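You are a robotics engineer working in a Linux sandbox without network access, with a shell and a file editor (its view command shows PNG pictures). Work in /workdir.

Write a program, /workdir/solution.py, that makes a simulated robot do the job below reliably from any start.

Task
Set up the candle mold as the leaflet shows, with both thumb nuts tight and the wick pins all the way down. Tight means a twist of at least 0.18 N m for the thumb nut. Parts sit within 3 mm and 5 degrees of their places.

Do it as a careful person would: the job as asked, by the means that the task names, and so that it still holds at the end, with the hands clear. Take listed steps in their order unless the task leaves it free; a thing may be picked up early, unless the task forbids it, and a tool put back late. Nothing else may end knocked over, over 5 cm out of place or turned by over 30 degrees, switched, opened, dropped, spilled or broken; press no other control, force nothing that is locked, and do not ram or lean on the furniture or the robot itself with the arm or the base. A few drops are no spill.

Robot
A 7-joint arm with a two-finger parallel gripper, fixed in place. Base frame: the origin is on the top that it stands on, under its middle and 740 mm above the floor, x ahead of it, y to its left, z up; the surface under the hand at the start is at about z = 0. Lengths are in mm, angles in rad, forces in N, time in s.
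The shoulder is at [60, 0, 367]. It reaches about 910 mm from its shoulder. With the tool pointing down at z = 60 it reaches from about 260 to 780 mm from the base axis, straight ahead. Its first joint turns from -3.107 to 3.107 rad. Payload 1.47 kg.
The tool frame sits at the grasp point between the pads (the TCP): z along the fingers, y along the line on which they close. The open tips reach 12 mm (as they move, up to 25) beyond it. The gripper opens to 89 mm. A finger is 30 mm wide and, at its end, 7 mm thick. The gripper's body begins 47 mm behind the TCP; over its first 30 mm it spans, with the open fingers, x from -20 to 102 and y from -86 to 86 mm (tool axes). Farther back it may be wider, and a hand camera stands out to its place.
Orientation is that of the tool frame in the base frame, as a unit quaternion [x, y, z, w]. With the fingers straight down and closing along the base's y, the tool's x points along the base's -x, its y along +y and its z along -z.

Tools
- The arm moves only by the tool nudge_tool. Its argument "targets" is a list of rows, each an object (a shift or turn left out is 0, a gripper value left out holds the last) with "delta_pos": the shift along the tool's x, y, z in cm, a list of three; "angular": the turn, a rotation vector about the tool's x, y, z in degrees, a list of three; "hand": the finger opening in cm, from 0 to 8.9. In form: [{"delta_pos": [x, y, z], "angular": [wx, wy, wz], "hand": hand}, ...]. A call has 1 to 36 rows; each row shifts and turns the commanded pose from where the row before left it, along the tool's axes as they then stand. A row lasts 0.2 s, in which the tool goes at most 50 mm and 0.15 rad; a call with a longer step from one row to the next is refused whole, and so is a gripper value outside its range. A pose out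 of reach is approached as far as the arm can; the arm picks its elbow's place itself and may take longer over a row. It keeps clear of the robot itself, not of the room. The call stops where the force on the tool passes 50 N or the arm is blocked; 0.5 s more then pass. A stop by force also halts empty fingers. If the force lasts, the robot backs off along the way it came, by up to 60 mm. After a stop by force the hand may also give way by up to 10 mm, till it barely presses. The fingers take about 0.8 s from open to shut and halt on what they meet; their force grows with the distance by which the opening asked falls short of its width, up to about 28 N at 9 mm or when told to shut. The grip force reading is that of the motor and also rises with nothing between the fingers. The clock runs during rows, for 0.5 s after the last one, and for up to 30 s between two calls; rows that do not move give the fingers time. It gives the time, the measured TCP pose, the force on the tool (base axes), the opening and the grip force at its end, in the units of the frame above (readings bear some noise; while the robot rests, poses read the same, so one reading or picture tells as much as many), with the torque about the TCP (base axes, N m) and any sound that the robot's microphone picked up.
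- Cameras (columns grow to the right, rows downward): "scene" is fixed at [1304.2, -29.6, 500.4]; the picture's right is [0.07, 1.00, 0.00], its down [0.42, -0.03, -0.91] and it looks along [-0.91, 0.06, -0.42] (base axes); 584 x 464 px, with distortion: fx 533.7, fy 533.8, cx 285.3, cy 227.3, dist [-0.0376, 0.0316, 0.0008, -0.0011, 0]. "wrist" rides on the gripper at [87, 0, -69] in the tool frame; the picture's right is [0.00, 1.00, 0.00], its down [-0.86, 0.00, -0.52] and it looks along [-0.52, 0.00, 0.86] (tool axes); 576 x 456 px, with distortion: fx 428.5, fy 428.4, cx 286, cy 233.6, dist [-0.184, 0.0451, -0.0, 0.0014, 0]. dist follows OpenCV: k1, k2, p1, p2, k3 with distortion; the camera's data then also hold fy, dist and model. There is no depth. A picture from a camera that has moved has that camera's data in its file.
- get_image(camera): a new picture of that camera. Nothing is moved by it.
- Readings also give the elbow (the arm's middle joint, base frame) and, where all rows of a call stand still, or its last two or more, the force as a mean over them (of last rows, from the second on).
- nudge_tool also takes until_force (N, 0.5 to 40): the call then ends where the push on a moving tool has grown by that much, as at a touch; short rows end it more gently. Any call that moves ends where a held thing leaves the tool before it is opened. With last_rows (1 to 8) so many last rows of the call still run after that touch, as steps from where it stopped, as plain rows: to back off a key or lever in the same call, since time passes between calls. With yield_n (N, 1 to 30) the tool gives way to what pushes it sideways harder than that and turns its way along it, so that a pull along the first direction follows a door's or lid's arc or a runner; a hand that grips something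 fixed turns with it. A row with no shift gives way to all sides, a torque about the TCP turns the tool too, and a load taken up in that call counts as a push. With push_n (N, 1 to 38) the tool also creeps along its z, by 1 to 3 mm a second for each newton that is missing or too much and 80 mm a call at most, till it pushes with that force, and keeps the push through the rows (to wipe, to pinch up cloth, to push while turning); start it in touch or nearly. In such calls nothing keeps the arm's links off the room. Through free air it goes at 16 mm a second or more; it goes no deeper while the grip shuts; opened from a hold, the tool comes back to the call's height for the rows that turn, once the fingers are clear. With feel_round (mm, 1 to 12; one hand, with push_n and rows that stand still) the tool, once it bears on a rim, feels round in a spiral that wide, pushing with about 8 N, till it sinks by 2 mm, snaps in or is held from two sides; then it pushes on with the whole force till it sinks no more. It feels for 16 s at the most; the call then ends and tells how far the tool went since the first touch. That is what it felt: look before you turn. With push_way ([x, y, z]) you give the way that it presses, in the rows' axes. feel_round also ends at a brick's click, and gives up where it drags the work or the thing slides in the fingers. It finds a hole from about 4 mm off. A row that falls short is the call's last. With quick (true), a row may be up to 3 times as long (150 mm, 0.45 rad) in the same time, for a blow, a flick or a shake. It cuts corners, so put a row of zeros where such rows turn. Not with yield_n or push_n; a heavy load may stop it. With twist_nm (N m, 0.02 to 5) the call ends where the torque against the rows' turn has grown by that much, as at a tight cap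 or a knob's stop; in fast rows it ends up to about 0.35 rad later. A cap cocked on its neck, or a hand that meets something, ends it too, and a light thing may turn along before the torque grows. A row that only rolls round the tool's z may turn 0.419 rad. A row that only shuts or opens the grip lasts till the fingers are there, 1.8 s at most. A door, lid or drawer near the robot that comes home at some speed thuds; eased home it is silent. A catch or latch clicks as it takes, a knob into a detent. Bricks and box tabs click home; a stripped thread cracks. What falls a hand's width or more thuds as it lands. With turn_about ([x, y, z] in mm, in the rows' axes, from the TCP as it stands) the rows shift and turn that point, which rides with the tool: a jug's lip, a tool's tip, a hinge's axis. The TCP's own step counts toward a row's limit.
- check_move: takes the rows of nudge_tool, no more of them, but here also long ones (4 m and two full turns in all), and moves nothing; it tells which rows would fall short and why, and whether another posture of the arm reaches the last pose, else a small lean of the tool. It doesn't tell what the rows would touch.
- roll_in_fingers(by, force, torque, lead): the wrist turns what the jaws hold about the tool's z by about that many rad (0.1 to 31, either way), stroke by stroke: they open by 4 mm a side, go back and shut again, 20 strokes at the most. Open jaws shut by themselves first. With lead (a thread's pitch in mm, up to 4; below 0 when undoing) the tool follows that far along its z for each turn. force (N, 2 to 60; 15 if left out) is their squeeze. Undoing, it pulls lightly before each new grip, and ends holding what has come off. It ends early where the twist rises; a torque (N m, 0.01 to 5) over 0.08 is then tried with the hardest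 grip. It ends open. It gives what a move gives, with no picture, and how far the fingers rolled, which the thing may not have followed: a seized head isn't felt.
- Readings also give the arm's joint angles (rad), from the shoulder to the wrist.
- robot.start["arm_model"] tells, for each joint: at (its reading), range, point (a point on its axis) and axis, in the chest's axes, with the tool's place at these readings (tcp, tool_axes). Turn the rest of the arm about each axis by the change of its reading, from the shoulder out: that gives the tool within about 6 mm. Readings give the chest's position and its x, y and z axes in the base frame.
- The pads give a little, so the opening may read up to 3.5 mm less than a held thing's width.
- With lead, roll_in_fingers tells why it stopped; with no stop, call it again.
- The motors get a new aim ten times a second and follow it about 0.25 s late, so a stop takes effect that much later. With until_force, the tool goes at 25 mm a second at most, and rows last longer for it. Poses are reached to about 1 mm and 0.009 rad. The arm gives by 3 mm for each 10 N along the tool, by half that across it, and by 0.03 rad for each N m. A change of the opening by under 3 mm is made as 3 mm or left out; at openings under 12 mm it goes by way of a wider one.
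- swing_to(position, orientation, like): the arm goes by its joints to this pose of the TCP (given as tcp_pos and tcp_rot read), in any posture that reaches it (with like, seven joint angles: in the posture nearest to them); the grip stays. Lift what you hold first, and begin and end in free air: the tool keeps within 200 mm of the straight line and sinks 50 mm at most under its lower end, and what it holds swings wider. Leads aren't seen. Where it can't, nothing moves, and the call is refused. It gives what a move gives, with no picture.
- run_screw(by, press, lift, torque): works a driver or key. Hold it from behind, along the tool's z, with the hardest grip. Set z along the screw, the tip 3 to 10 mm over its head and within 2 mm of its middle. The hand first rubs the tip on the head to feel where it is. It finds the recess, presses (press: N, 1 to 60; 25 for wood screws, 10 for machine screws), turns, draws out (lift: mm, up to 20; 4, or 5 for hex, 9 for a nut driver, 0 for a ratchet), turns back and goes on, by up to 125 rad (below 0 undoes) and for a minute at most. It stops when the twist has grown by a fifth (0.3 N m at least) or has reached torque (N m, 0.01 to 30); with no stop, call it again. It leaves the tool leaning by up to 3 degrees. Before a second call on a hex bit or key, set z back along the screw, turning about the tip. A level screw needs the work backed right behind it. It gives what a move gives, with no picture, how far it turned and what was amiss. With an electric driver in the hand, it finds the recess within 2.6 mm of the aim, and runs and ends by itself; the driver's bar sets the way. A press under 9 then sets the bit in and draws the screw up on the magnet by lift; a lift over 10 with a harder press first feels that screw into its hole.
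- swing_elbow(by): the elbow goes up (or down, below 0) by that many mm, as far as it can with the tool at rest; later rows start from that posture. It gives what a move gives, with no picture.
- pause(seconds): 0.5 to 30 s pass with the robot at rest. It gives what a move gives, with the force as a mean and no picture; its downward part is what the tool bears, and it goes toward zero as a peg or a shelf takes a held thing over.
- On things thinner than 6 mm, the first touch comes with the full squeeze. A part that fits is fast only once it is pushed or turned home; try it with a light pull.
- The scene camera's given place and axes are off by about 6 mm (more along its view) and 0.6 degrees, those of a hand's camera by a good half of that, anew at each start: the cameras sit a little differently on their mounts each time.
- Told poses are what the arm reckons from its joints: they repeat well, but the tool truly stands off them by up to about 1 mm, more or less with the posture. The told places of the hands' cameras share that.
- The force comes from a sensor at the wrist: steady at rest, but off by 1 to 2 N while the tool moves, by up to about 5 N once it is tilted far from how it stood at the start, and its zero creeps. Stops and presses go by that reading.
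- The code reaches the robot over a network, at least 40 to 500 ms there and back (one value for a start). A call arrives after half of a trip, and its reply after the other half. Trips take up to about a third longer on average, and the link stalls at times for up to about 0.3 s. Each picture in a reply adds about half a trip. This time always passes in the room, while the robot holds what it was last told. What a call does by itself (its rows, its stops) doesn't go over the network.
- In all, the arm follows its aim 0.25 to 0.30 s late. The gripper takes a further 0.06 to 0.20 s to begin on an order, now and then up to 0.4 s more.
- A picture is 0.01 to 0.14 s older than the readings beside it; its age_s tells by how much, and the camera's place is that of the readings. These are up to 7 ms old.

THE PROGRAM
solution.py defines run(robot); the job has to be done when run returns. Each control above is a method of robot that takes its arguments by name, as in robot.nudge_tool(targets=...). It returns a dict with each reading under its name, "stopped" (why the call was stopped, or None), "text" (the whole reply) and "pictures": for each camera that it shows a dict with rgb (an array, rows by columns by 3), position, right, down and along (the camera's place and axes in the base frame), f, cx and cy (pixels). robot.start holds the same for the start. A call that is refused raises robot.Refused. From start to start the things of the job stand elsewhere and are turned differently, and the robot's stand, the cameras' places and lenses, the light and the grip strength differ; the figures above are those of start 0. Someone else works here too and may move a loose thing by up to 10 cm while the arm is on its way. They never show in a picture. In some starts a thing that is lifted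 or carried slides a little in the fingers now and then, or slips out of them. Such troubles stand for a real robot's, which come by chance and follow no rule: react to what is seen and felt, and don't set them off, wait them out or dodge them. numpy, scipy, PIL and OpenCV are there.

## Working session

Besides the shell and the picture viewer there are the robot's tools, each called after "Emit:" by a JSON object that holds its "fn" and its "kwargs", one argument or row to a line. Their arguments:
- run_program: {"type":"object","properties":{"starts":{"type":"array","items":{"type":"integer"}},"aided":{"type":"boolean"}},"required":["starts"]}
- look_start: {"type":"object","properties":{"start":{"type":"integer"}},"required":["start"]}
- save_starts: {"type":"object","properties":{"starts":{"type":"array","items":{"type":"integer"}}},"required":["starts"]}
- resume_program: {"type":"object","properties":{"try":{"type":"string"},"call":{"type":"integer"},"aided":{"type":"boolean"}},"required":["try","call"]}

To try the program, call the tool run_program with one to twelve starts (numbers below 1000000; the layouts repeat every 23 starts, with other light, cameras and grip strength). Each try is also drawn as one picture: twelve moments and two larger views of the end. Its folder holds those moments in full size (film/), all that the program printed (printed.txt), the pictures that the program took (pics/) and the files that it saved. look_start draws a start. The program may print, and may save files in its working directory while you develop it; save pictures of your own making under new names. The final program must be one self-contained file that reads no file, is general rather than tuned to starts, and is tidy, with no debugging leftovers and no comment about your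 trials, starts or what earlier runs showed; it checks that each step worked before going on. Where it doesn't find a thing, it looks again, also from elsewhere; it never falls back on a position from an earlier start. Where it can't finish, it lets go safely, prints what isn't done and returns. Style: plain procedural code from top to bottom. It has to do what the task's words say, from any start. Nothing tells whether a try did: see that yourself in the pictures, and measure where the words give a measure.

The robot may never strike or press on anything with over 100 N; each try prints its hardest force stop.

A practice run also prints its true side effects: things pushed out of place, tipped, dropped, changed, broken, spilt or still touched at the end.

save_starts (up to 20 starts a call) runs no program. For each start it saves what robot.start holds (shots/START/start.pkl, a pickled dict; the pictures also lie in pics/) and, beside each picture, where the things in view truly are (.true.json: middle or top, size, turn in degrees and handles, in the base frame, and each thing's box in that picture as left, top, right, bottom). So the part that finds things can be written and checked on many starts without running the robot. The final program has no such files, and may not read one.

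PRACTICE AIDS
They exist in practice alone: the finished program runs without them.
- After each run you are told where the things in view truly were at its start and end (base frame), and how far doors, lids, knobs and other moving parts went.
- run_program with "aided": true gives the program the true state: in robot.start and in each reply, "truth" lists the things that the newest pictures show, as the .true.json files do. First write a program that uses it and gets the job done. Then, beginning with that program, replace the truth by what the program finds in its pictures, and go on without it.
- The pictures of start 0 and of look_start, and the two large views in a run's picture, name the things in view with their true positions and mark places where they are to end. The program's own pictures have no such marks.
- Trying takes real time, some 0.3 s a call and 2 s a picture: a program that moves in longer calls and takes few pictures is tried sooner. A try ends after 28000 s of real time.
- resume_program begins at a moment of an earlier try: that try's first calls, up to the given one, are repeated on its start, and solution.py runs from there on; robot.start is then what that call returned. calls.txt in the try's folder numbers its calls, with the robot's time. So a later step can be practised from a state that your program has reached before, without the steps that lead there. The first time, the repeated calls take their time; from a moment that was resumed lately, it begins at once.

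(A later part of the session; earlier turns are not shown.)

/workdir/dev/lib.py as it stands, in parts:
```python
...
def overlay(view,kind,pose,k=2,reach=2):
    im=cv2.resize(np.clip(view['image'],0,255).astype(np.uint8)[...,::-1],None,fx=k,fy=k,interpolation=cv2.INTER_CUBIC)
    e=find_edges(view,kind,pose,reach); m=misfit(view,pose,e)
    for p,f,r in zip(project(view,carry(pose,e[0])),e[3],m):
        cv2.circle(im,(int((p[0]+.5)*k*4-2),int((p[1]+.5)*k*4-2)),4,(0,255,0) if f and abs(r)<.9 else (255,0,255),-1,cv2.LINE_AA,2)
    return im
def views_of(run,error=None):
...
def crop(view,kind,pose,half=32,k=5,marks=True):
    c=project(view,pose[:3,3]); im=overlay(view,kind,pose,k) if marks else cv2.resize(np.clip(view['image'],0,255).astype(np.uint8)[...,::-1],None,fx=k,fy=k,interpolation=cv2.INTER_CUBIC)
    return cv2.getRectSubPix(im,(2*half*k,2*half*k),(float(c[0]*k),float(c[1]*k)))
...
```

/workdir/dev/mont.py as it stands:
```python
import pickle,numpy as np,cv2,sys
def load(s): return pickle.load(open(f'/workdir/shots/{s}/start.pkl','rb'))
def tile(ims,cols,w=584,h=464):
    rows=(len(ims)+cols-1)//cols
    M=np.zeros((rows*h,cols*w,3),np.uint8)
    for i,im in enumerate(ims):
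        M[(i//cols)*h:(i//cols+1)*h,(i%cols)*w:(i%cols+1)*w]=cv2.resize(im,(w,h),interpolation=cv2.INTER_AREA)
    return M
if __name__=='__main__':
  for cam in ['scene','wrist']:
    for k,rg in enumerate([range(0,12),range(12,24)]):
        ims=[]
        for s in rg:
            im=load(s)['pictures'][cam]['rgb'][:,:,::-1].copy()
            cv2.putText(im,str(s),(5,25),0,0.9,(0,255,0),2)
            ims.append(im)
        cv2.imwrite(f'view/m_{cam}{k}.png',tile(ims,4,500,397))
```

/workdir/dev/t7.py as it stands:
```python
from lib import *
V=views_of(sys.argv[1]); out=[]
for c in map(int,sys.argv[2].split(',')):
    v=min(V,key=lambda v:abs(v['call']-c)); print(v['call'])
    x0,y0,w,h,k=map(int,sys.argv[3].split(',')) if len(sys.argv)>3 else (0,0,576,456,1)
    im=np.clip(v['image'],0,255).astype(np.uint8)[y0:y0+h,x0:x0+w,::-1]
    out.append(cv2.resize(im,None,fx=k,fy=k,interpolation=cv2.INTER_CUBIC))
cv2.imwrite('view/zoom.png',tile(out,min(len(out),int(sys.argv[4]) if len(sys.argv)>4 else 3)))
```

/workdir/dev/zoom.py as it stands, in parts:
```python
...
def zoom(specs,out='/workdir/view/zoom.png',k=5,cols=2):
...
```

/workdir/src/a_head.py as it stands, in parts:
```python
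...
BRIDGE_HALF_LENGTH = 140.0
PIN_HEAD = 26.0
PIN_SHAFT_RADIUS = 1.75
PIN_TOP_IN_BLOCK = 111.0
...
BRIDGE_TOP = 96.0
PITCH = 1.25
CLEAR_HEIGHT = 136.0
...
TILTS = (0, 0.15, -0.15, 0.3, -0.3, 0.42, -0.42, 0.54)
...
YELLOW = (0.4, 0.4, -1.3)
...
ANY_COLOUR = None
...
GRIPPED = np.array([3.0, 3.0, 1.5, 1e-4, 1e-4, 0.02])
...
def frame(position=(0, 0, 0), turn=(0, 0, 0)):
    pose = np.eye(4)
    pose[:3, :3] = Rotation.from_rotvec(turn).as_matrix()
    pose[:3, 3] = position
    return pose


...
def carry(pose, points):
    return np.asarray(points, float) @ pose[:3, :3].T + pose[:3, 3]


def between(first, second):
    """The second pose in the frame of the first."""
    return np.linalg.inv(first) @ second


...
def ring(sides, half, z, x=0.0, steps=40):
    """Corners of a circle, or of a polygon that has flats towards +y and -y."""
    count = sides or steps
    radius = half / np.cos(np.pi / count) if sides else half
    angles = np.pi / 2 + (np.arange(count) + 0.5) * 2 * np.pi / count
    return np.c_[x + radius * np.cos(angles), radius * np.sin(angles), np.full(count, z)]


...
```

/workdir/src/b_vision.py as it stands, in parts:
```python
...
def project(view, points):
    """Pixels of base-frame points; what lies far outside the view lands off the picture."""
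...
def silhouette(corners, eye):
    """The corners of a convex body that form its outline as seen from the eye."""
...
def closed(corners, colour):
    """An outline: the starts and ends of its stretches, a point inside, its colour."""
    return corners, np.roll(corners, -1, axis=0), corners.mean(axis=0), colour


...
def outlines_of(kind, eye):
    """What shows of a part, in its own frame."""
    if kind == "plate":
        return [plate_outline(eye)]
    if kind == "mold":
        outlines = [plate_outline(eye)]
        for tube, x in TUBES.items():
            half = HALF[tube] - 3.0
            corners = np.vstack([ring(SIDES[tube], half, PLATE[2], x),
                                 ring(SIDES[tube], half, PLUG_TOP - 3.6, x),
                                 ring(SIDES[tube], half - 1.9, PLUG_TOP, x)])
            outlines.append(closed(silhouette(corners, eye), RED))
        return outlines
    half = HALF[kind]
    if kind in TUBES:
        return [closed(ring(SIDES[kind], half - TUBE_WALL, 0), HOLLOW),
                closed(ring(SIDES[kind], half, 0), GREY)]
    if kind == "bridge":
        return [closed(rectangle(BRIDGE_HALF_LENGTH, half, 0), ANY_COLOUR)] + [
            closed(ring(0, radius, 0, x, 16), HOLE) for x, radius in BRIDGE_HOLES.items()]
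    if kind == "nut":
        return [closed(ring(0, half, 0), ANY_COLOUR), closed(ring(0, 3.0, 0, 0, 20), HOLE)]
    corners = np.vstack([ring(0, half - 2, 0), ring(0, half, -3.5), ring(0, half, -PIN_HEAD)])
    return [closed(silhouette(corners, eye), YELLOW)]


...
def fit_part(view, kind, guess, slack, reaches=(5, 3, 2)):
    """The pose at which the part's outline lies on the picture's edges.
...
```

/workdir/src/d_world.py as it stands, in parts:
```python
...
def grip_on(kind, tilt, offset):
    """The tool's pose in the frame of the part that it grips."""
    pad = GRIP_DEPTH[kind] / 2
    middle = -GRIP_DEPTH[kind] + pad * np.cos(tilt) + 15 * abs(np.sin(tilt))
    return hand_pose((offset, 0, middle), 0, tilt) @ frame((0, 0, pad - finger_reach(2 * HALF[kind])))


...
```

```bash
cd /workdir; cat > dev/tt.py <<'E'
from lib import *
run,a,b,name=sys.argv[1],int(sys.argv[2]),int(sys.argv[3]),sys.argv[4]
L=pickle.load(open(run+'/log.pkl','rb')); last=None
for i,(n,arg,r) in list(enumerate(L))[a:b]:
    if 'tcp_pos' in r: last=r
    if last is None: continue
    c=[t for t in r.get('truth',[]) if name in t['name']]
    t=min(c,key=lambda t:np.hypot(*(np.array(t['centre'][:2])-last['tcp_pos'][:2]))) if c else None
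    print(i,n[:5],len(arg.get('targets',[])),last['tcp_pos'],'w',last['grip_width'],'F',last['ft_force'],*( [t['centre'],'yaw',t['yaw'],'tilt',t['tilt']] if t else []),(r.get('stopped') or '')[:60],r.get('heard',''))
E
python3 dev/tt.py runs/016_start4 131 157 nut; python3 dev/tt.py runs/016_start1 180 194 nut;  python3 dev/tt.py runs/016_start6 133 137 nut
```

```text
131 nudge 4 [294.0, 575.6, 153.1] w 26.9 F [0.1, 0.1, -0.5] [294.0, 575.0, 133.0] yaw 122.0 tilt 0  
132 get_i 0 [294.0, 575.6, 153.1] w 26.9 F [0.1, 0.1, -0.5] [294.0, 575.0, 133.0] yaw 122.0 tilt 0  
133 nudge 9 [292.5, 577.1, 153.1] w 26.9 F [0.3, 0.0, -0.8] [293.0, 577.0, 133.0] yaw -61.0 tilt 1  
134 nudge 6 [292.5, 577.3, 133.4] w 26.9 F [0.3, 0.1, -0.5] [292.0, 577.0, 113.0] yaw -61.0 tilt 1  
135 nudge 24 [293.2, 577.5, 129.0] w 25.3 F [0.0, -1.3, 4.4] [297.0, 583.0, 111.0] yaw -47.0 tilt 1  
136 nudge 14 [292.9, 577.1, 140.3] w 25.3 F [0.4, -0.1, -0.6] [296.0, 583.0, 122.0] yaw -47.0 tilt 1  
137 nudge 18 [293.1, 577.1, 140.9] w 25.3 F [0.3, -0.1, -0.5] [295.0, 583.0, 123.0] yaw -40.0 tilt 1  
138 nudge 4 [292.9, 578.7, 133.5] w 25.3 F [0.3, 0.1, -0.5] [295.0, 585.0, 116.0] yaw -40.0 tilt 1  
139 nudge 24 [293.7, 579.7, 128.3] w 25.3 F [0.7, 0.3, -0.1] [297.0, 585.0, 110.0] yaw -49.0 tilt 3  
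140 nudge 14 [292.7, 579.2, 142.0] w 25.3 F [0.2, 0.0, -0.7] [296.0, 584.0, 124.0] yaw -49.0 tilt 3  
141 nudge 18 [293.6, 579.0, 141.5] w 25.3 F [0.3, -0.1, -0.7] [295.0, 584.0, 124.0] yaw -42.0 tilt 2  
142 nudge 4 [292.2, 574.9, 132.9] w 25.3 F [0.4, 0.1, -0.4] [294.0, 580.0, 115.0] yaw -43.0 tilt 2  
143 nudge 24 [292.6, 576.6, 128.9] w 24.8 F [0.4, 1.1, 4.1] [295.0, 582.0, 111.0] yaw -49.0 tilt 2  
144 nudge 14 [292.5, 575.1, 140.0] w 24.8 F [0.3, 0.0, -0.9] [295.0, 580.0, 122.0] yaw -49.0 tilt 2  
145 nudge 18 [291.5, 574.7, 139.7] w 24.8 F [0.3, 0.0, -0.8] [293.0, 580.0, 122.0] yaw -42.0 tilt 3  
146 nudge 4 [290.5, 577.8, 133.4] w 24.8 F [0.3, 0.2, -0.7] [292.0, 583.0, 115.0] yaw -42.0 tilt 3  
147 nudge 24 [291.3, 578.6, 128.9] w 24.8 F [0.0, 1.1, 4.3] [294.0, 584.0, 111.0] yaw -49.0 tilt 3  
148 nudge 14 [291.3, 577.6, 139.4] w 24.8 F [0.2, 0.3, -1.0] [294.0, 582.0, 122.0] yaw -49.0 tilt 3  
149 nudge 18 [290.8, 577.8, 139.7] w 24.8 F [0.4, 0.3, -0.6] [293.0, 583.0, 122.0] yaw -42.0 tilt 2  
150 nudge 4 [294.1, 577.0, 133.9] w 24.8 F [0.1, 0.2, -0.6] [296.0, 582.0, 116.0] yaw -42.0 tilt 2  
151 nudge 24 [295.2, 577.2, 128.8] w 24.8 F [0.4, -0.4, 4.1] [298.0, 582.0, 111.0] yaw -49.0 tilt 2  
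152 nudge 14 [294.4, 576.5, 139.6] w 24.8 F [0.4, 0.4, -0.4] [297.0, 582.0, 122.0] yaw -49.0 tilt 3  
153 nudge 18 [294.1, 576.3, 139.6] w 24.8 F [0.1, 0.3, -0.7] [296.0, 582.0, 121.0] yaw -42.0 tilt 3  
154 nudge 4 [293.0, 580.8, 133.0] w 24.8 F [0.3, 0.1, -0.8] [295.0, 586.0, 115.0] yaw -42.0 tilt 3  
155 nudge 24 [301.8, 569.7, 123.6] w 24.8 F [2.1, 2.2, -1.1] [296.0, 565.0, 106.0] yaw 99.0 tilt 1 stopped in row 18: the held thing left the tool; the command 
156 nudge 14 [301.8, 569.7, 123.6] w 24.8 F [1.9, 2.7, -1.7] [296.0, 565.0, 106.0] yaw 99.0 tilt 1 stopped in row 7: the force on the tool changed by as much a 
180 nudge 4 [435.9, 22.4, 152.4] w 26.9 F [-0.6, 0.6, -0.9] [438.0, 22.0, 133.0] yaw -94.0 tilt 0  
181 get_i 0 [435.9, 22.4, 152.4] w 26.9 F [-0.6, 0.6, -0.9] [438.0, 22.0, 133.0] yaw -94.0 tilt 0  
182 nudge 10 [435.8, 22.9, 152.6] w 26.9 F [-0.7, 0.7, -1.0] [436.0, 22.0, 133.0] yaw 92.0 tilt 1  
183 nudge 6 [435.1, 23.0, 133.1] w 26.9 F [-0.7, 0.6, -0.8] [436.0, 22.0, 113.0] yaw 92.0 tilt 1  
184 nudge 24 [436.7, 23.4, 129.7] w 25.3 F [-0.2, 0.5, 3.1] [434.0, 22.0, 112.0] yaw 82.0 tilt 8  
185 nudge 14 [435.1, 23.5, 141.4] w 25.3 F [-0.6, 0.3, -0.9] [432.0, 22.0, 124.0] yaw 82.0 tilt 8  
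186 nudge 18 [435.5, 23.6, 141.3] w 25.3 F [-0.7, 0.4, -0.8] [433.0, 21.0, 123.0] yaw 88.0 tilt 8  
187 nudge 4 [437.1, 23.8, 132.9] w 25.3 F [-0.7, 0.1, -1.1] [434.0, 22.0, 115.0] yaw 88.0 tilt 8  
188 nudge 24 [438.9, 23.3, 129.2] w 25.3 F [1.0, 0.1, 3.3] [436.0, 22.0, 112.0] yaw 81.0 tilt 8  
189 nudge 14 [436.9, 23.5, 141.1] w 25.3 F [-0.6, 0.5, -1.1] [434.0, 22.0, 123.0] yaw 81.0 tilt 8  
190 nudge 18 [437.2, 23.4, 141.1] w 25.3 F [-0.4, 0.2, -0.9] [435.0, 21.0, 123.0] yaw 88.0 tilt 8  
191 nudge 4 [432.7, 23.0, 132.6] w 25.3 F [-0.5, 0.3, -0.8] [430.0, 21.0, 115.0] yaw 88.0 tilt 8  
192 nudge 24 [433.9, 22.6, 129.6] w 25.3 F [-1.6, 0.6, 5.0] [431.0, 21.0, 112.0] yaw 81.0 tilt 8  
193 nudge 14 [433.0, 22.1, 141.7] w 25.3 F [-0.8, 0.2, -0.9] [430.0, 21.0, 124.0] yaw 81.0 tilt 8  
133 nudge 6 [226.0, 291.1, 133.8] w 24.8 F [0.0, -0.5, -0.4] [225.0, 291.0, 113.0] yaw 176.0 tilt 0  
134 nudge 24 [225.6, 293.4, 124.1] w 24.8 F [0.0, -0.7, 1.1] [225.0, 293.0, 109.0] yaw -29.0 tilt 0 stopped in row 17: the arm was blocked (arm near the robot's 
135 nudge 14 [225.6, 293.4, 124.1] w 24.8 F [-0.1, -0.9, 1.1] [225.0, 293.0, 109.0] yaw -29.0 tilt 0 stopped in row 4: the force on the tool changed by as much a 
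136 nudge 1 [225.6, 293.5, 124.1] w 38.0 F [-0.2, -0.5, 0.1] [225.0, 293.0, 109.0] yaw -29.0 tilt 0  
```

```bash
cd /workdir; python3 dev/t7.py runs/016_start2 219,223,228,231 146,130,280,326,2 4; python3 dev/tt.py runs/016_start2 219 238 pin | cut -c1-200
```

```text
218
223
228
231
219 nudge 2 [725.1, -327.5, 247.4] w 30.1 F [-0.6, -0.1, 0.3] [730.0, -329.0, 59.0] yaw -45.0 tilt 1  
220 nudge 33 [725.0, -326.8, 115.9] w 30.1 F [-0.8, 0.1, 0.6] [730.0, -329.0, 59.0] yaw -45.0 tilt 1  
221 nudge 1 [724.9, -326.7, 116.0] w 30.1 F [-0.8, 0.2, 0.7] [730.0, -329.0, 59.0] yaw -45.0 tilt 1  
222 nudge 1 [724.9, -326.8, 116.0] w 16.0 F [-0.7, 0.3, 0.6] [730.0, -329.0, 59.0] yaw -45.0 tilt 1  
223 get_i 0 [724.9, -326.8, 116.0] w 16.0 F [-0.7, 0.3, 0.6] [730.0, -329.0, 59.0] yaw -45.0 tilt 1  
224 nudge 6 [724.5, -326.3, 160.6] w 16.0 F [-0.6, -0.1, 0.2] [730.0, -329.0, 103.0] yaw -45.0 tilt 1  
225 nudge 3 [724.4, -326.3, 250.9] w 16.0 F [-0.5, 0.2, 0.4] [729.0, -329.0, 194.0] yaw -45.0 tilt 1  
226 swing 0 [438.3, -96.3, 253.0] w 16.0 F [-0.7, 0.1, 0.4] [444.0, -97.0, 195.0] yaw -22.0 tilt 1  
227 nudge 4 [438.5, -96.4, 240.6] w 16.0 F [-0.6, 0.2, 0.1] [444.0, -97.0, 183.0] yaw -22.0 tilt 1  
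228 get_i 0 [438.5, -96.4, 240.6] w 16.0 F [-0.6, 0.2, 0.1] [444.0, -97.0, 183.0] yaw -22.0 tilt 1  
229 nudge 3 [438.3, -95.8, 217.8] w 16.0 F [-0.3, 0.3, 0.4] [444.0, -96.0, 160.0] yaw -22.0 tilt 1  
230 nudge 6 [438.7, -96.1, 217.6] w 16.0 F [-0.6, -0.3, 0.7] [444.0, -97.0, 160.0] yaw -22.0 tilt 1  
231 get_i 0 [438.7, -96.1, 217.6] w 16.0 F [-0.6, -0.3, 0.7] [444.0, -97.0, 160.0] yaw -22.0 tilt 1  
232 nudge 10 [438.9, -96.3, 207.3] w 16.0 F [-0.7, 0.0, 0.4] [445.0, -97.0, 150.0] yaw -22.0 tilt 1  
233 nudge 35 [442.1, -97.7, 205.5] w 15.7 F [-0.8, -0.2, 0.5] [447.0, -97.0, 149.0] yaw -21.0 tilt 1 stopped in row 7: the force on the tool changed by as much a 
234 nudge 1 [442.2, -97.7, 205.4] w 29.4 F [-0.7, -0.1, 0.6] [521.0, -102.0, 80.0] yaw -163.0 tilt 140  
235 nudge 3 [441.4, -97.7, 228.2] w 29.4 F [-0.9, 0.0, 0.3] [586.0, -27.0, 8.0] yaw 4.0 tilt 90  thud
236 nudge 4 [441.6, -97.1, 227.6] w 29.4 F [-0.9, 0.1, 0.3] [585.0, -27.0, 8.0] yaw 4.0 tilt 90  
237 get_i 0 [441.6, -97.1, 227.6] w 29.4 F [-0.9, 0.1, 0.3] [585.0, -27.0, 8.0] yaw 4.0 tilt 90  
```

View /workdir/view/zoom.png

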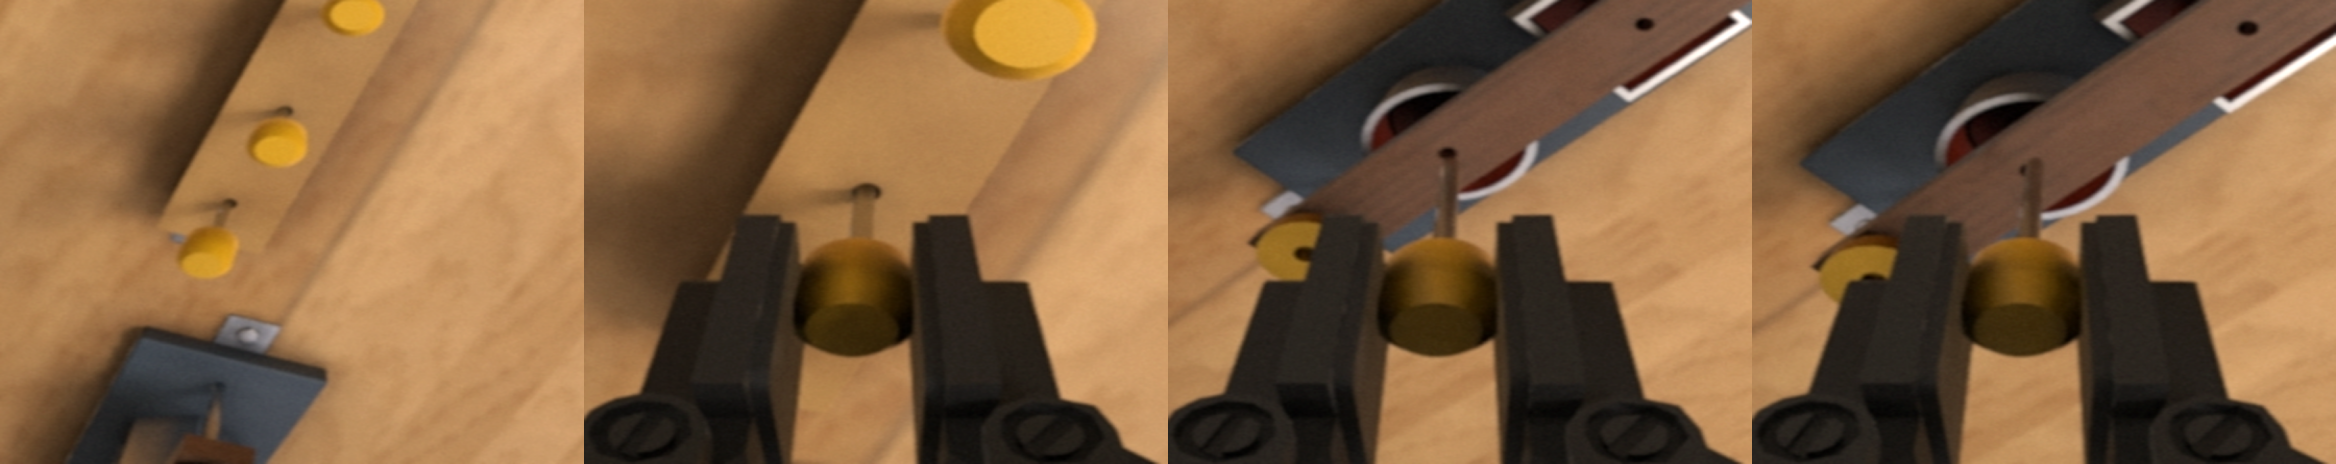

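```bash
cd /workdir; cat > dev/t7.py <<'E'
from lib import *
out=[]
x0,y0,w,h,k=map(int,sys.argv[1].split(','))
for spec in sys.argv[3:]:
    run,calls=spec.split(':'); V=views_of('runs/'+run)
    for c in map(int,calls.split(',')):
        v=min(V,key=lambda v:abs(v['call']-c))
        im=np.clip(v['image'],0,255).astype(np.uint8)[y0:y0+h,x0:x0+w,::-1]
        out.append(cv2.resize(im,None,fx=k,fy=k,interpolation=cv2.INTER_CUBIC))
cv2.imwrite('view/zoom.png',tile(out,min(len(out),int(sys.argv[2])),w*k,h*k))
E
python3 dev/t7.py 240,215,70,180,5 6 016_start2:223,228,231 016_start1:255 016_start4:228 016_start6:206
```

```text
(no output)
```

View /workdir/view/zoom.png

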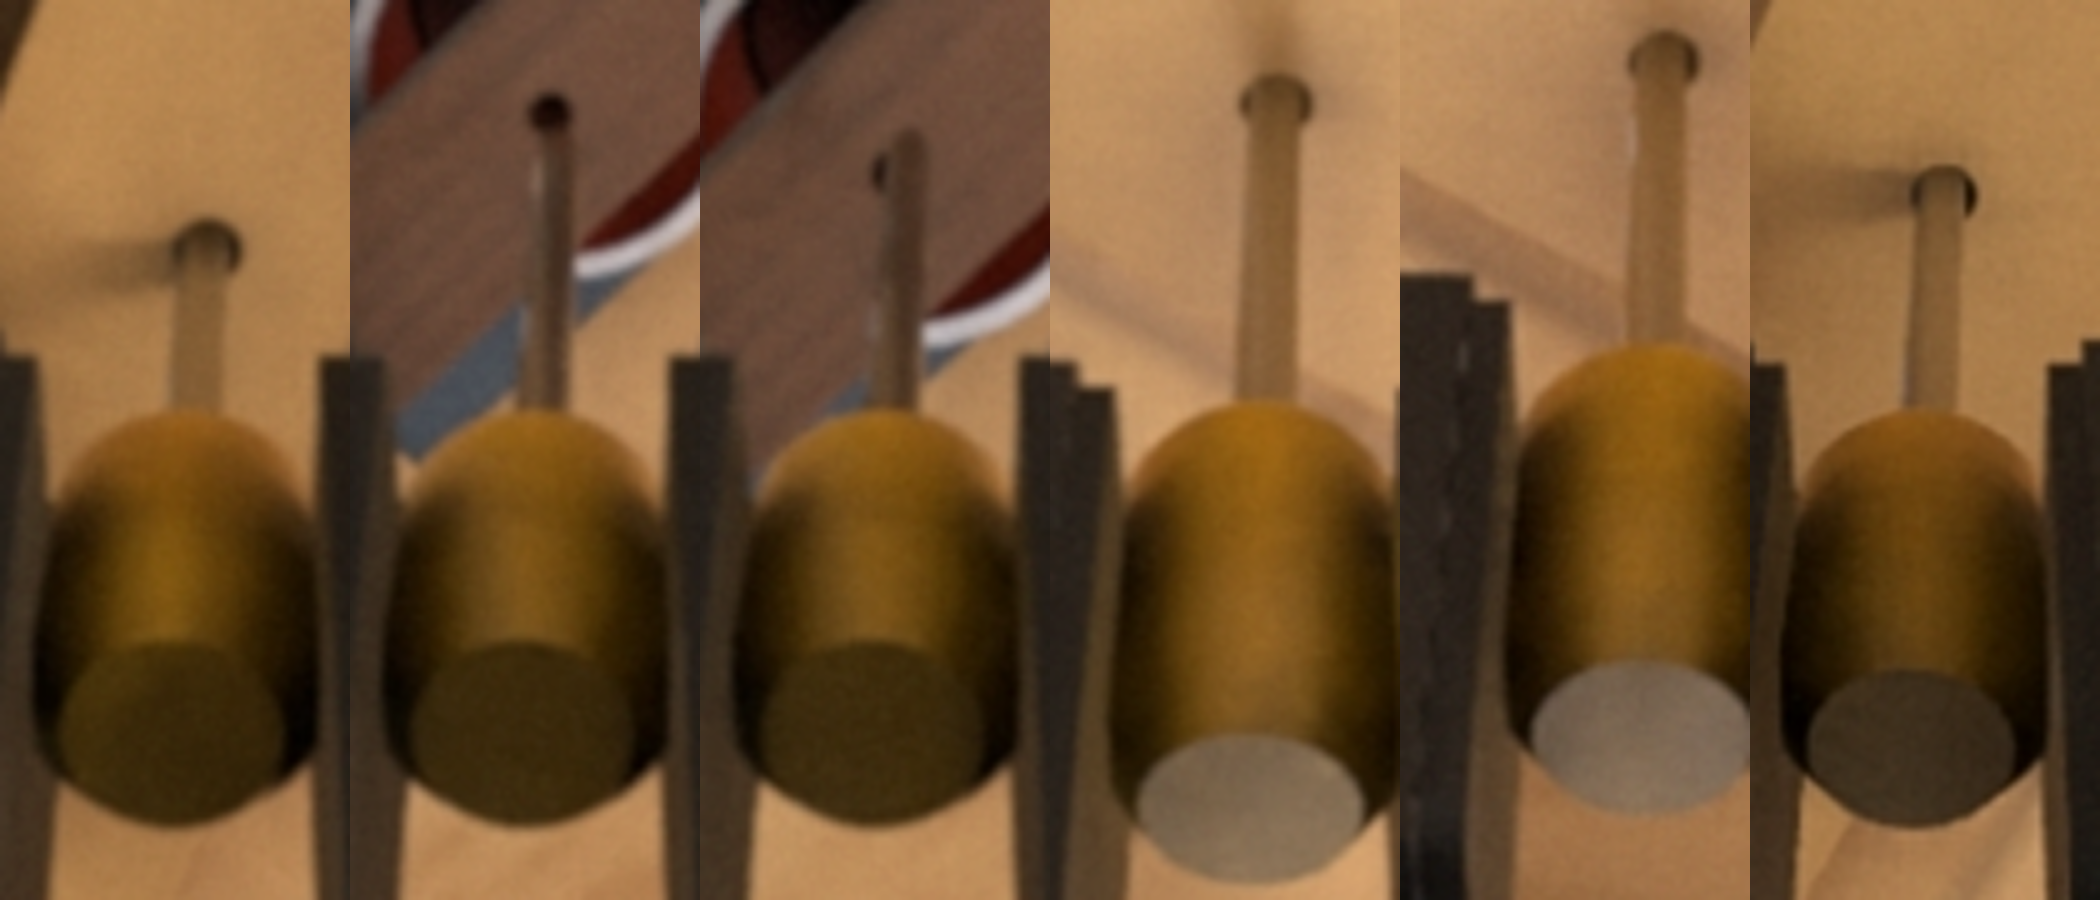

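```bash
cd /workdir; grep -v -e found -e check runs/016_start3/trace.txt | cut -c1-150 | head -32; python3 dev/tt.py runs/016_start3 52 72 square | cut -c1-180; grep -v -e check runs/016_start5/trace.txt | cut -c1-150 | tail -6;  python3 dev/tt.py runs/016_start5 27 36 round | cut -c1-200
```

```text
[15] mold [294.11 449.4 ] -90.27 [0.98 2.31 4.69] [-1.72  5.17 -1.07] 0.99
[29] == 0 t 39.60
[29]   plan bridge tilt 0 offset 0 cost 2.20 rolls -0.54 -0.48
[29] == 1 t 39.60
[29]   plan round tube tilt 0.15 offset 0 cost 1.45 rolls 0.01 0.11
[29]   plan round tube tilt 0.30 offset 0 cost 0.92 rolls 0.01 0.11
[33]   seen [-0.43  0.26  0.  ] -0.00
[38]   gripped 49.60 moved [ 0.6  -0.39  0.99] off [ 1.16 -0.51  0.53] fit 0.88 0.75 [0.1, -0.1, -0.1]
[43]   in hand [ 0.19  0.11 -0.33] 0.80 slid [ 0.14  0.11 -0.43] [-0.22  3.4  -0.04] 0.80
[47]   entry 0 0 -5.60 [-0.4, -0.1, -0.8]
[48]   seat 0.70 [-0.2, -0.6, 0.8]
[52]   confirm round tube [0.36 0.56 1.13] 0.32 fit 1.00 1.00
[52] == 2 t 92.30
[52]   plan square tube tilt 0 offset 0 cost 0.17 rolls -0.64 -0.48
[56]   seen [-0.27  0.16  0.  ] -0.01
[61]   gripped 46.80 moved [-0.02 -0.06  0.55] off [ 0.32 -0.14  0.4 ] fit 1.00 0.57 [0.1, 0.0, 0.3]
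[66]   in hand [-0.03  0.22  0.45] 0.22 slid [ 0.51  0.32 -5.72] [-0.57  7.32  1.17] 0.89
[69]   entry 0 0 5.04 [-0.1, -0.2, 0.1]
[73]   entry 1 0 5.03 [-0.2, -0.1, -0.3]
[80]   entry -1 0 5.24 [-0.1, 1.0, 0.3]
[88]   entry 0 1 5.23 [2.2, 0.9, 0.0]
[98]   entry 0 -1 5.24 [-1.7, -0.2, -0.4]
[108]   entry 2 0 5.54 [-2.4, -4.3, 1.3]
[119]   entry -2 0 5.94 [0.4, 2.7, -0.8]
[132]   entry 1 1 5.03 [2.5, -2.2, 0.2]
[147]   entry -1 -1 5.03 [-2.2, 2.0, -0.3]
[162]   entry 1 -1 4.83 [-1.2, -0.9, 1.1]
[172]   entry -1 1 5.24 [2.5, 1.4, -0.7]
52 swing 0 [412.0, 499.5, 191.6] w 64.0 F [-0.2, 0.0, -0.3] [411.0, 500.0, 33.0] yaw -88.0 tilt 0  
53 nudge 4 [412.7, 498.8, 191.4] w 88.8 F [-0.3, 0.0, 0.0] [411.0, 500.0, 33.0] yaw -88.0 tilt 0  
54 check 23 [412.7, 498.8, 191.4] w 88.8 F [-0.3, 0.0, 0.0] [411.0, 500.0, 33.0] yaw -88.0 tilt 0  
55 get_i 0 [412.7, 498.8, 191.4] w 88.8 F [-0.3, 0.0, 0.0] [411.0, 500.0, 33.0] yaw -88.0 tilt 0  
56 nudge 2 [412.6, 498.9, 192.5] w 60.8 F [-0.3, 0.0, -0.1] [411.0, 500.0, 33.0] yaw -88.0 tilt 0  
57 nudge 34 [412.2, 498.5, 56.0] w 60.8 F [-0.1, -0.1, 0.0] [411.0, 500.0, 33.0] yaw -88.0 tilt 0  
58 nudge 1 [412.2, 498.4, 56.2] w 60.8 F [0.0, 0.0, -0.1] [411.0, 500.0, 33.0] yaw -88.0 tilt 0  
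59 nudge 1 [412.2, 498.4, 56.2] w 46.8 F [0.1, 0.0, 0.3] [411.0, 500.0, 33.0] yaw -89.0 tilt 0  
60 get_i 0 [412.2, 498.4, 56.2] w 46.8 F [0.1, 0.0, 0.3] [411.0, 500.0, 33.0] yaw -89.0 tilt 0  
61 nudge 3 [411.9, 499.2, 76.3] w 46.8 F [-0.4, 0.2, -1.2] [411.0, 501.0, 53.0] yaw -89.0 tilt 0  
62 nudge 4 [412.1, 498.5, 192.0] w 46.8 F [-0.1, 0.2, -0.8] [411.0, 500.0, 163.0] yaw -88.0 tilt 0  
63 swing 0 [293.6, 449.0, 191.8] w 46.8 F [0.1, 0.0, -1.3] [293.0, 450.0, 163.0] yaw -90.0 tilt 0  
64 nudge 6 [294.3, 449.3, 113.1] w 46.8 F [-0.3, -0.2, -0.8] [293.0, 450.0, 84.0] yaw -90.0 tilt 0  
65 get_i 0 [294.3, 449.3, 113.1] w 46.8 F [-0.3, -0.2, -0.8] [293.0, 450.0, 84.0] yaw -90.0 tilt 0  
66 nudge 3 [294.1, 448.7, 95.6] w 46.8 F [-0.2, -0.1, -0.5] [293.0, 450.0, 49.0] yaw -90.0 tilt 0  
67 nudge 6 [294.0, 448.5, 95.6] w 46.8 F [-0.1, 0.3, -0.2] [293.0, 450.0, 49.0] yaw -90.0 tilt 0  
68 nudge 10 [294.1, 448.6, 95.6] w 46.8 F [-0.1, -0.2, 0.1] [293.0, 450.0, 49.0] yaw -90.0 tilt 0 stopped in row 4: the force on the tool changed by as much a 
69 nudge 2 [294.4, 448.7, 101.4] w 46.8 F [-0.2, -0.1, -1.1] [293.0, 450.0, 55.0] yaw -90.0 tilt 0  
70 nudge 1 [294.0, 449.4, 95.6] w 46.8 F [-0.5, -1.3, -0.5] [293.0, 450.0, 49.0] yaw -90.0 tilt 0  
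71 nudge 6 [294.1, 449.5, 95.6] w 46.8 F [0.0, 0.4, -0.8] [293.0, 450.0, 49.0] yaw -90.0 tilt 0  
[29] == 0 t 51.10
[29]   plan bridge tilt 0 offset 0 cost 2.14 rolls 0.01 -0.59
[29] == 1 t 51.10
[29]   plan round tube tilt -0.15 offset 0 cost 1.62 rolls -2.47 0.01
[29]   plan round tube tilt 0.15 offset 0 cost 0.62 rolls -0.11 0.01
[33]   seen [ 0.07 -0.82  0.  ] -0.00
27 nudge 3 [223.1, 291.5, 307.5] w 88.7 F [-0.1, -0.4, 0.1] [330.0, 685.0, 33.0] yaw -117.0 tilt 0  
28 get_i 0 [223.1, 291.5, 307.5] w 88.7 F [-0.1, -0.4, 0.1] [330.0, 685.0, 33.0] yaw -117.0 tilt 0  
29 swing 0 [329.2, 683.9, 193.7] w 88.7 F [-0.1, -0.1, 0.5] [330.0, 685.0, 33.0] yaw -117.0 tilt 0  
30 nudge 4 [329.3, 683.9, 193.8] w 88.7 F [-0.3, 0.0, 0.3] [330.0, 685.0, 33.0] yaw -117.0 tilt 0  
31 check 23 [329.3, 683.9, 193.8] w 88.7 F [-0.3, 0.0, 0.3] [330.0, 685.0, 33.0] yaw -117.0 tilt 0  
32 get_i 0 [329.3, 683.9, 193.8] w 88.7 F [-0.3, 0.0, 0.3] [330.0, 685.0, 33.0] yaw -117.0 tilt 0  
33 nudge 2 [329.2, 683.9, 193.7] w 64.0 F [-0.1, 0.1, 0.1] [330.0, 685.0, 33.0] yaw -117.0 tilt 0  
34 nudge 34 [330.4, 684.5, 88.1] w 64.0 F [-0.1, 0.0, 1.3] [389.0, 669.0, 33.0] yaw -118.0 tilt 0 stopped in row 29: the force on the tool changed by as much  
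```

```bash
cd /workdir; python3 - <<'E'
p='src/b_vision.py'; s=open(p).read()
s=s.replace('''    corners = np.vstack([ring(0, half - 2, 0), ring(0, half, -3.5), ring(0, half, -PIN_HEAD)])
    return [closed(silhouette(corners, eye), YELLOW)]
''','''    face = ring(0, PIN_FACE, 0)
    head = silhouette(np.vstack([face, ring(0, half, -PIN_CHAMFER), ring(0, half, -PIN_HEAD)]), eye)
    if np.linalg.norm(eye) < 150:
        return [closed(head, ANY_COLOUR), closed(face, ANY_COLOUR)]
    return [closed(head, YELLOW)]
''')
open(p,'w').write(s)
p='src/a_head.py'; s=open(p).read()
s=s.replace("PIN_HEAD = 26.0\n","PIN_HEAD, PIN_FACE, PIN_CHAMFER = 26.0, 5.6, 3.9\n")
s=s.replace("PITCH = 1.25","PITCH = 1.0")
open(p,'w').write(s)
E
cat > dev/t10.py <<'E'
import lib
from lib import *
S=[]
for run,c in (('016_start2',223),('016_start1',254),('016_start4',227),('016_start6',205)):
    V=views_of('runs/'+run); v=min(V,key=lambda v:abs(v['call']-c))
    # the planned pose: upright, under the tool
    T=v['tool']; tilt=np.arcsin(T[2,0]); tilt=min(TILTS,key=lambda t:abs(t-tilt))
    S.append((v,T@np.linalg.inv(grip_on('pin',tilt,0)),tilt))
for face,ch in [(5.6,3.9),(5.6,3.0),(5.6,4.6),(5.6,5.2),(6.0,3.9),(5.3,3.9)]:
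    lib.PIN_FACE,lib.PIN_CHAMFER=face,ch
    R=[fit_part(v,'pin',g,GRIPPED,(8,4,2)) for v,g,t in S]
    print(face,ch,*['%s %.2f'%(between(g,r[0])[:3,3],r[1]) for (v,g,t),r in zip(S,R)])
lib.PIN_FACE,lib.PIN_CHAMFER=5.6,float(sys.argv[1])
R=[fit_part(v,'pin',g,GRIPPED,(8,4,2)) for v,g,t in S]
cv2.imwrite('view/zoom.png',tile([crop(v,'pin',r[0]@frame((0,0,-12)),0,1) if 0 else cv2.getRectSubPix(overlay(v,'pin',r[0],4),(360,520),tuple(float(a) for a in 4*project(v,carry(r[0],(0,0,-12))))) for (v,g,t),r in zip(S,R)],4,360,520))
print([t for *_,t in S])
E
python3 dev/t10.py 3.9
```

```text
5.6 3.9 [-2.   -0.47 -2.77] 0.68 [-0.17 -0.16 -1.11] 0.61 [ 1.23  0.85 -0.98] 0.76 [-2.38 -0.68 -2.02] 0.74
5.6 3.0 [-2.75 -0.35 -4.14] 0.53 [-0.95 -0.31 -1.75] 0.65 [ 1.08  0.87 -1.16] 0.72 [-2.62 -0.69 -2.36] 0.63
5.6 4.6 [-1.73 -0.5  -2.25] 0.68 [-0.53 -0.26 -1.37] 0.67 [ 1.47  0.87 -0.76] 0.72 [-2.05 -0.71 -1.61] 0.67
5.6 5.2 [-1.38 -0.56 -1.7 ] 0.59 [-0.61 -0.31 -1.44] 0.67 [ 1.58  0.89 -0.67] 0.72 [-1.92 -0.7  -1.48] 0.66
6.0 3.9 [-3.55 -0.26 -5.45] 0.83 [-2.22 -0.24 -2.99] 0.66 [-1.88  0.7  -3.82] 0.75 [-5.17 -0.43 -5.46] 0.77
5.3 3.9 [-2.65 -0.4  -3.37] 0.62 [-0.44 -0.42 -1.12] 0.54 [-0.03  0.8  -1.68] 0.61 [-0.44 -0.93  0.36] 0.57
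[0.3, 0, 0, 0.15]
```

View /workdir/view/zoom.png

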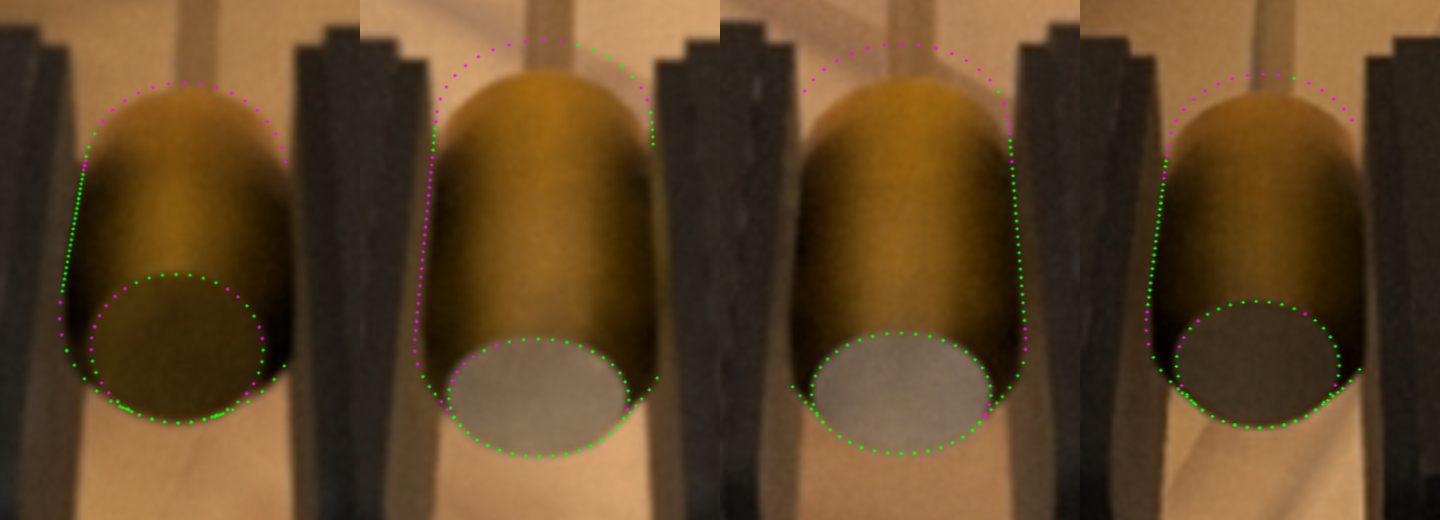

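```bash
cd /workdir; python3 - <<'E'
p='src/b_vision.py'; s=open(p).read()
s=s.replace('''    face = ring(0, PIN_FACE, 0)
    head = silhouette(np.vstack([face, ring(0, half, -PIN_CHAMFER), ring(0, half, -PIN_HEAD)]), eye)
    if np.linalg.norm(eye) < 150:
        return [closed(head, ANY_COLOUR), closed(face, ANY_COLOUR)]
''','''    rings = [ring(0, radius, z) for radius, z in PIN_PROFILE]
    head = silhouette(np.vstack(rings), eye)
    if np.linalg.norm(eye) < 150:
        return [closed(head, ANY_COLOUR), closed(rings[0], ANY_COLOUR)]
''')
open(p,'w').write(s)
p='src/a_head.py'; s=open(p).read()
s=s.replace("PIN_HEAD, PIN_FACE, PIN_CHAMFER = 26.0, 5.6, 3.9\n","PIN_HEAD = 26.0\nPIN_PROFILE = ((5.6, 0.0), (8.0, -3.9), (8.0, -22.0), (5.6, -26.0))\n")
open(p,'w').write(s)
E
cat > dev/t10.py <<'E'
import lib
from lib import *
S=[]
for run,c in (('016_start2',223),('016_start1',254),('016_start4',227),('016_start6',205)):
    V=views_of('runs/'+run); v=min(V,key=lambda v:abs(v['call']-c))
    T=v['tool']; tilt=np.arcsin(T[2,0]); tilt=min(TILTS,key=lambda t:abs(t-tilt))
    S.append((v,T@np.linalg.inv(grip_on('pin',tilt,0)),tilt))
res=[]
SL=np.array([3,3,.01,1e-4,1e-4,.02])
for face,ch,low,rb in itertools.product((5.5,5.7,5.9),(2.6,3.3,4,4.7),(20,21,22,23),(4.5,5.6,6.4)):
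    lib.PIN_PROFILE=((face,0),(8,-ch),(8,-low),(rb,-26))
    R=[fit_part(v,'pin',g,SL,(8,4,2)) for v,g,t in S]
    res.append((np.mean([r[1] for r in R]),face,ch,low,rb))
for r in sorted(res)[::-1][:8]: print(np.round(r,3))
_,face,ch,low,rb=max(res); lib.PIN_PROFILE=((face,0),(8,-ch),(8,-low),(rb,-26))
R=[fit_part(v,'pin',g,GRIPPED,(8,4,2)) for v,g,t in S]
print(*['%s %.2f'%(between(g,r[0])[:3,3],r[1]) for (v,g,t),r in zip(S,R)])
cv2.imwrite('view/zoom.png',tile([cv2.getRectSubPix(overlay(v,'pin',r[0],4),(360,520),tuple(float(a) for a in 4*project(v,carry(r[0],(0,0,-12))))) for (v,g,t),r in zip(S,R)],4,360,520))
E
python3 dev/t10.py
```

```text
[ 0.73  5.7   4.   21.    4.5 ]
[ 0.73  5.5   4.   22.    4.5 ]
[ 0.73  5.7   4.   22.    4.5 ]
[ 0.72  5.5   4.   21.    4.5 ]
[ 0.71  5.7   4.7  21.    4.5 ]
[ 0.71  5.5   4.7  22.    4.5 ]
[ 0.7  5.5  3.3 22.   4.5]
[ 0.69  5.5   4.   21.    5.6 ]
[-1.46 -0.49 -2.05] 0.78 [ 1.84 -0.25  0.4 ] 0.69 [ 1.91  0.87 -0.46] 0.90 [-1.93 -0.69 -1.6 ] 0.80
```

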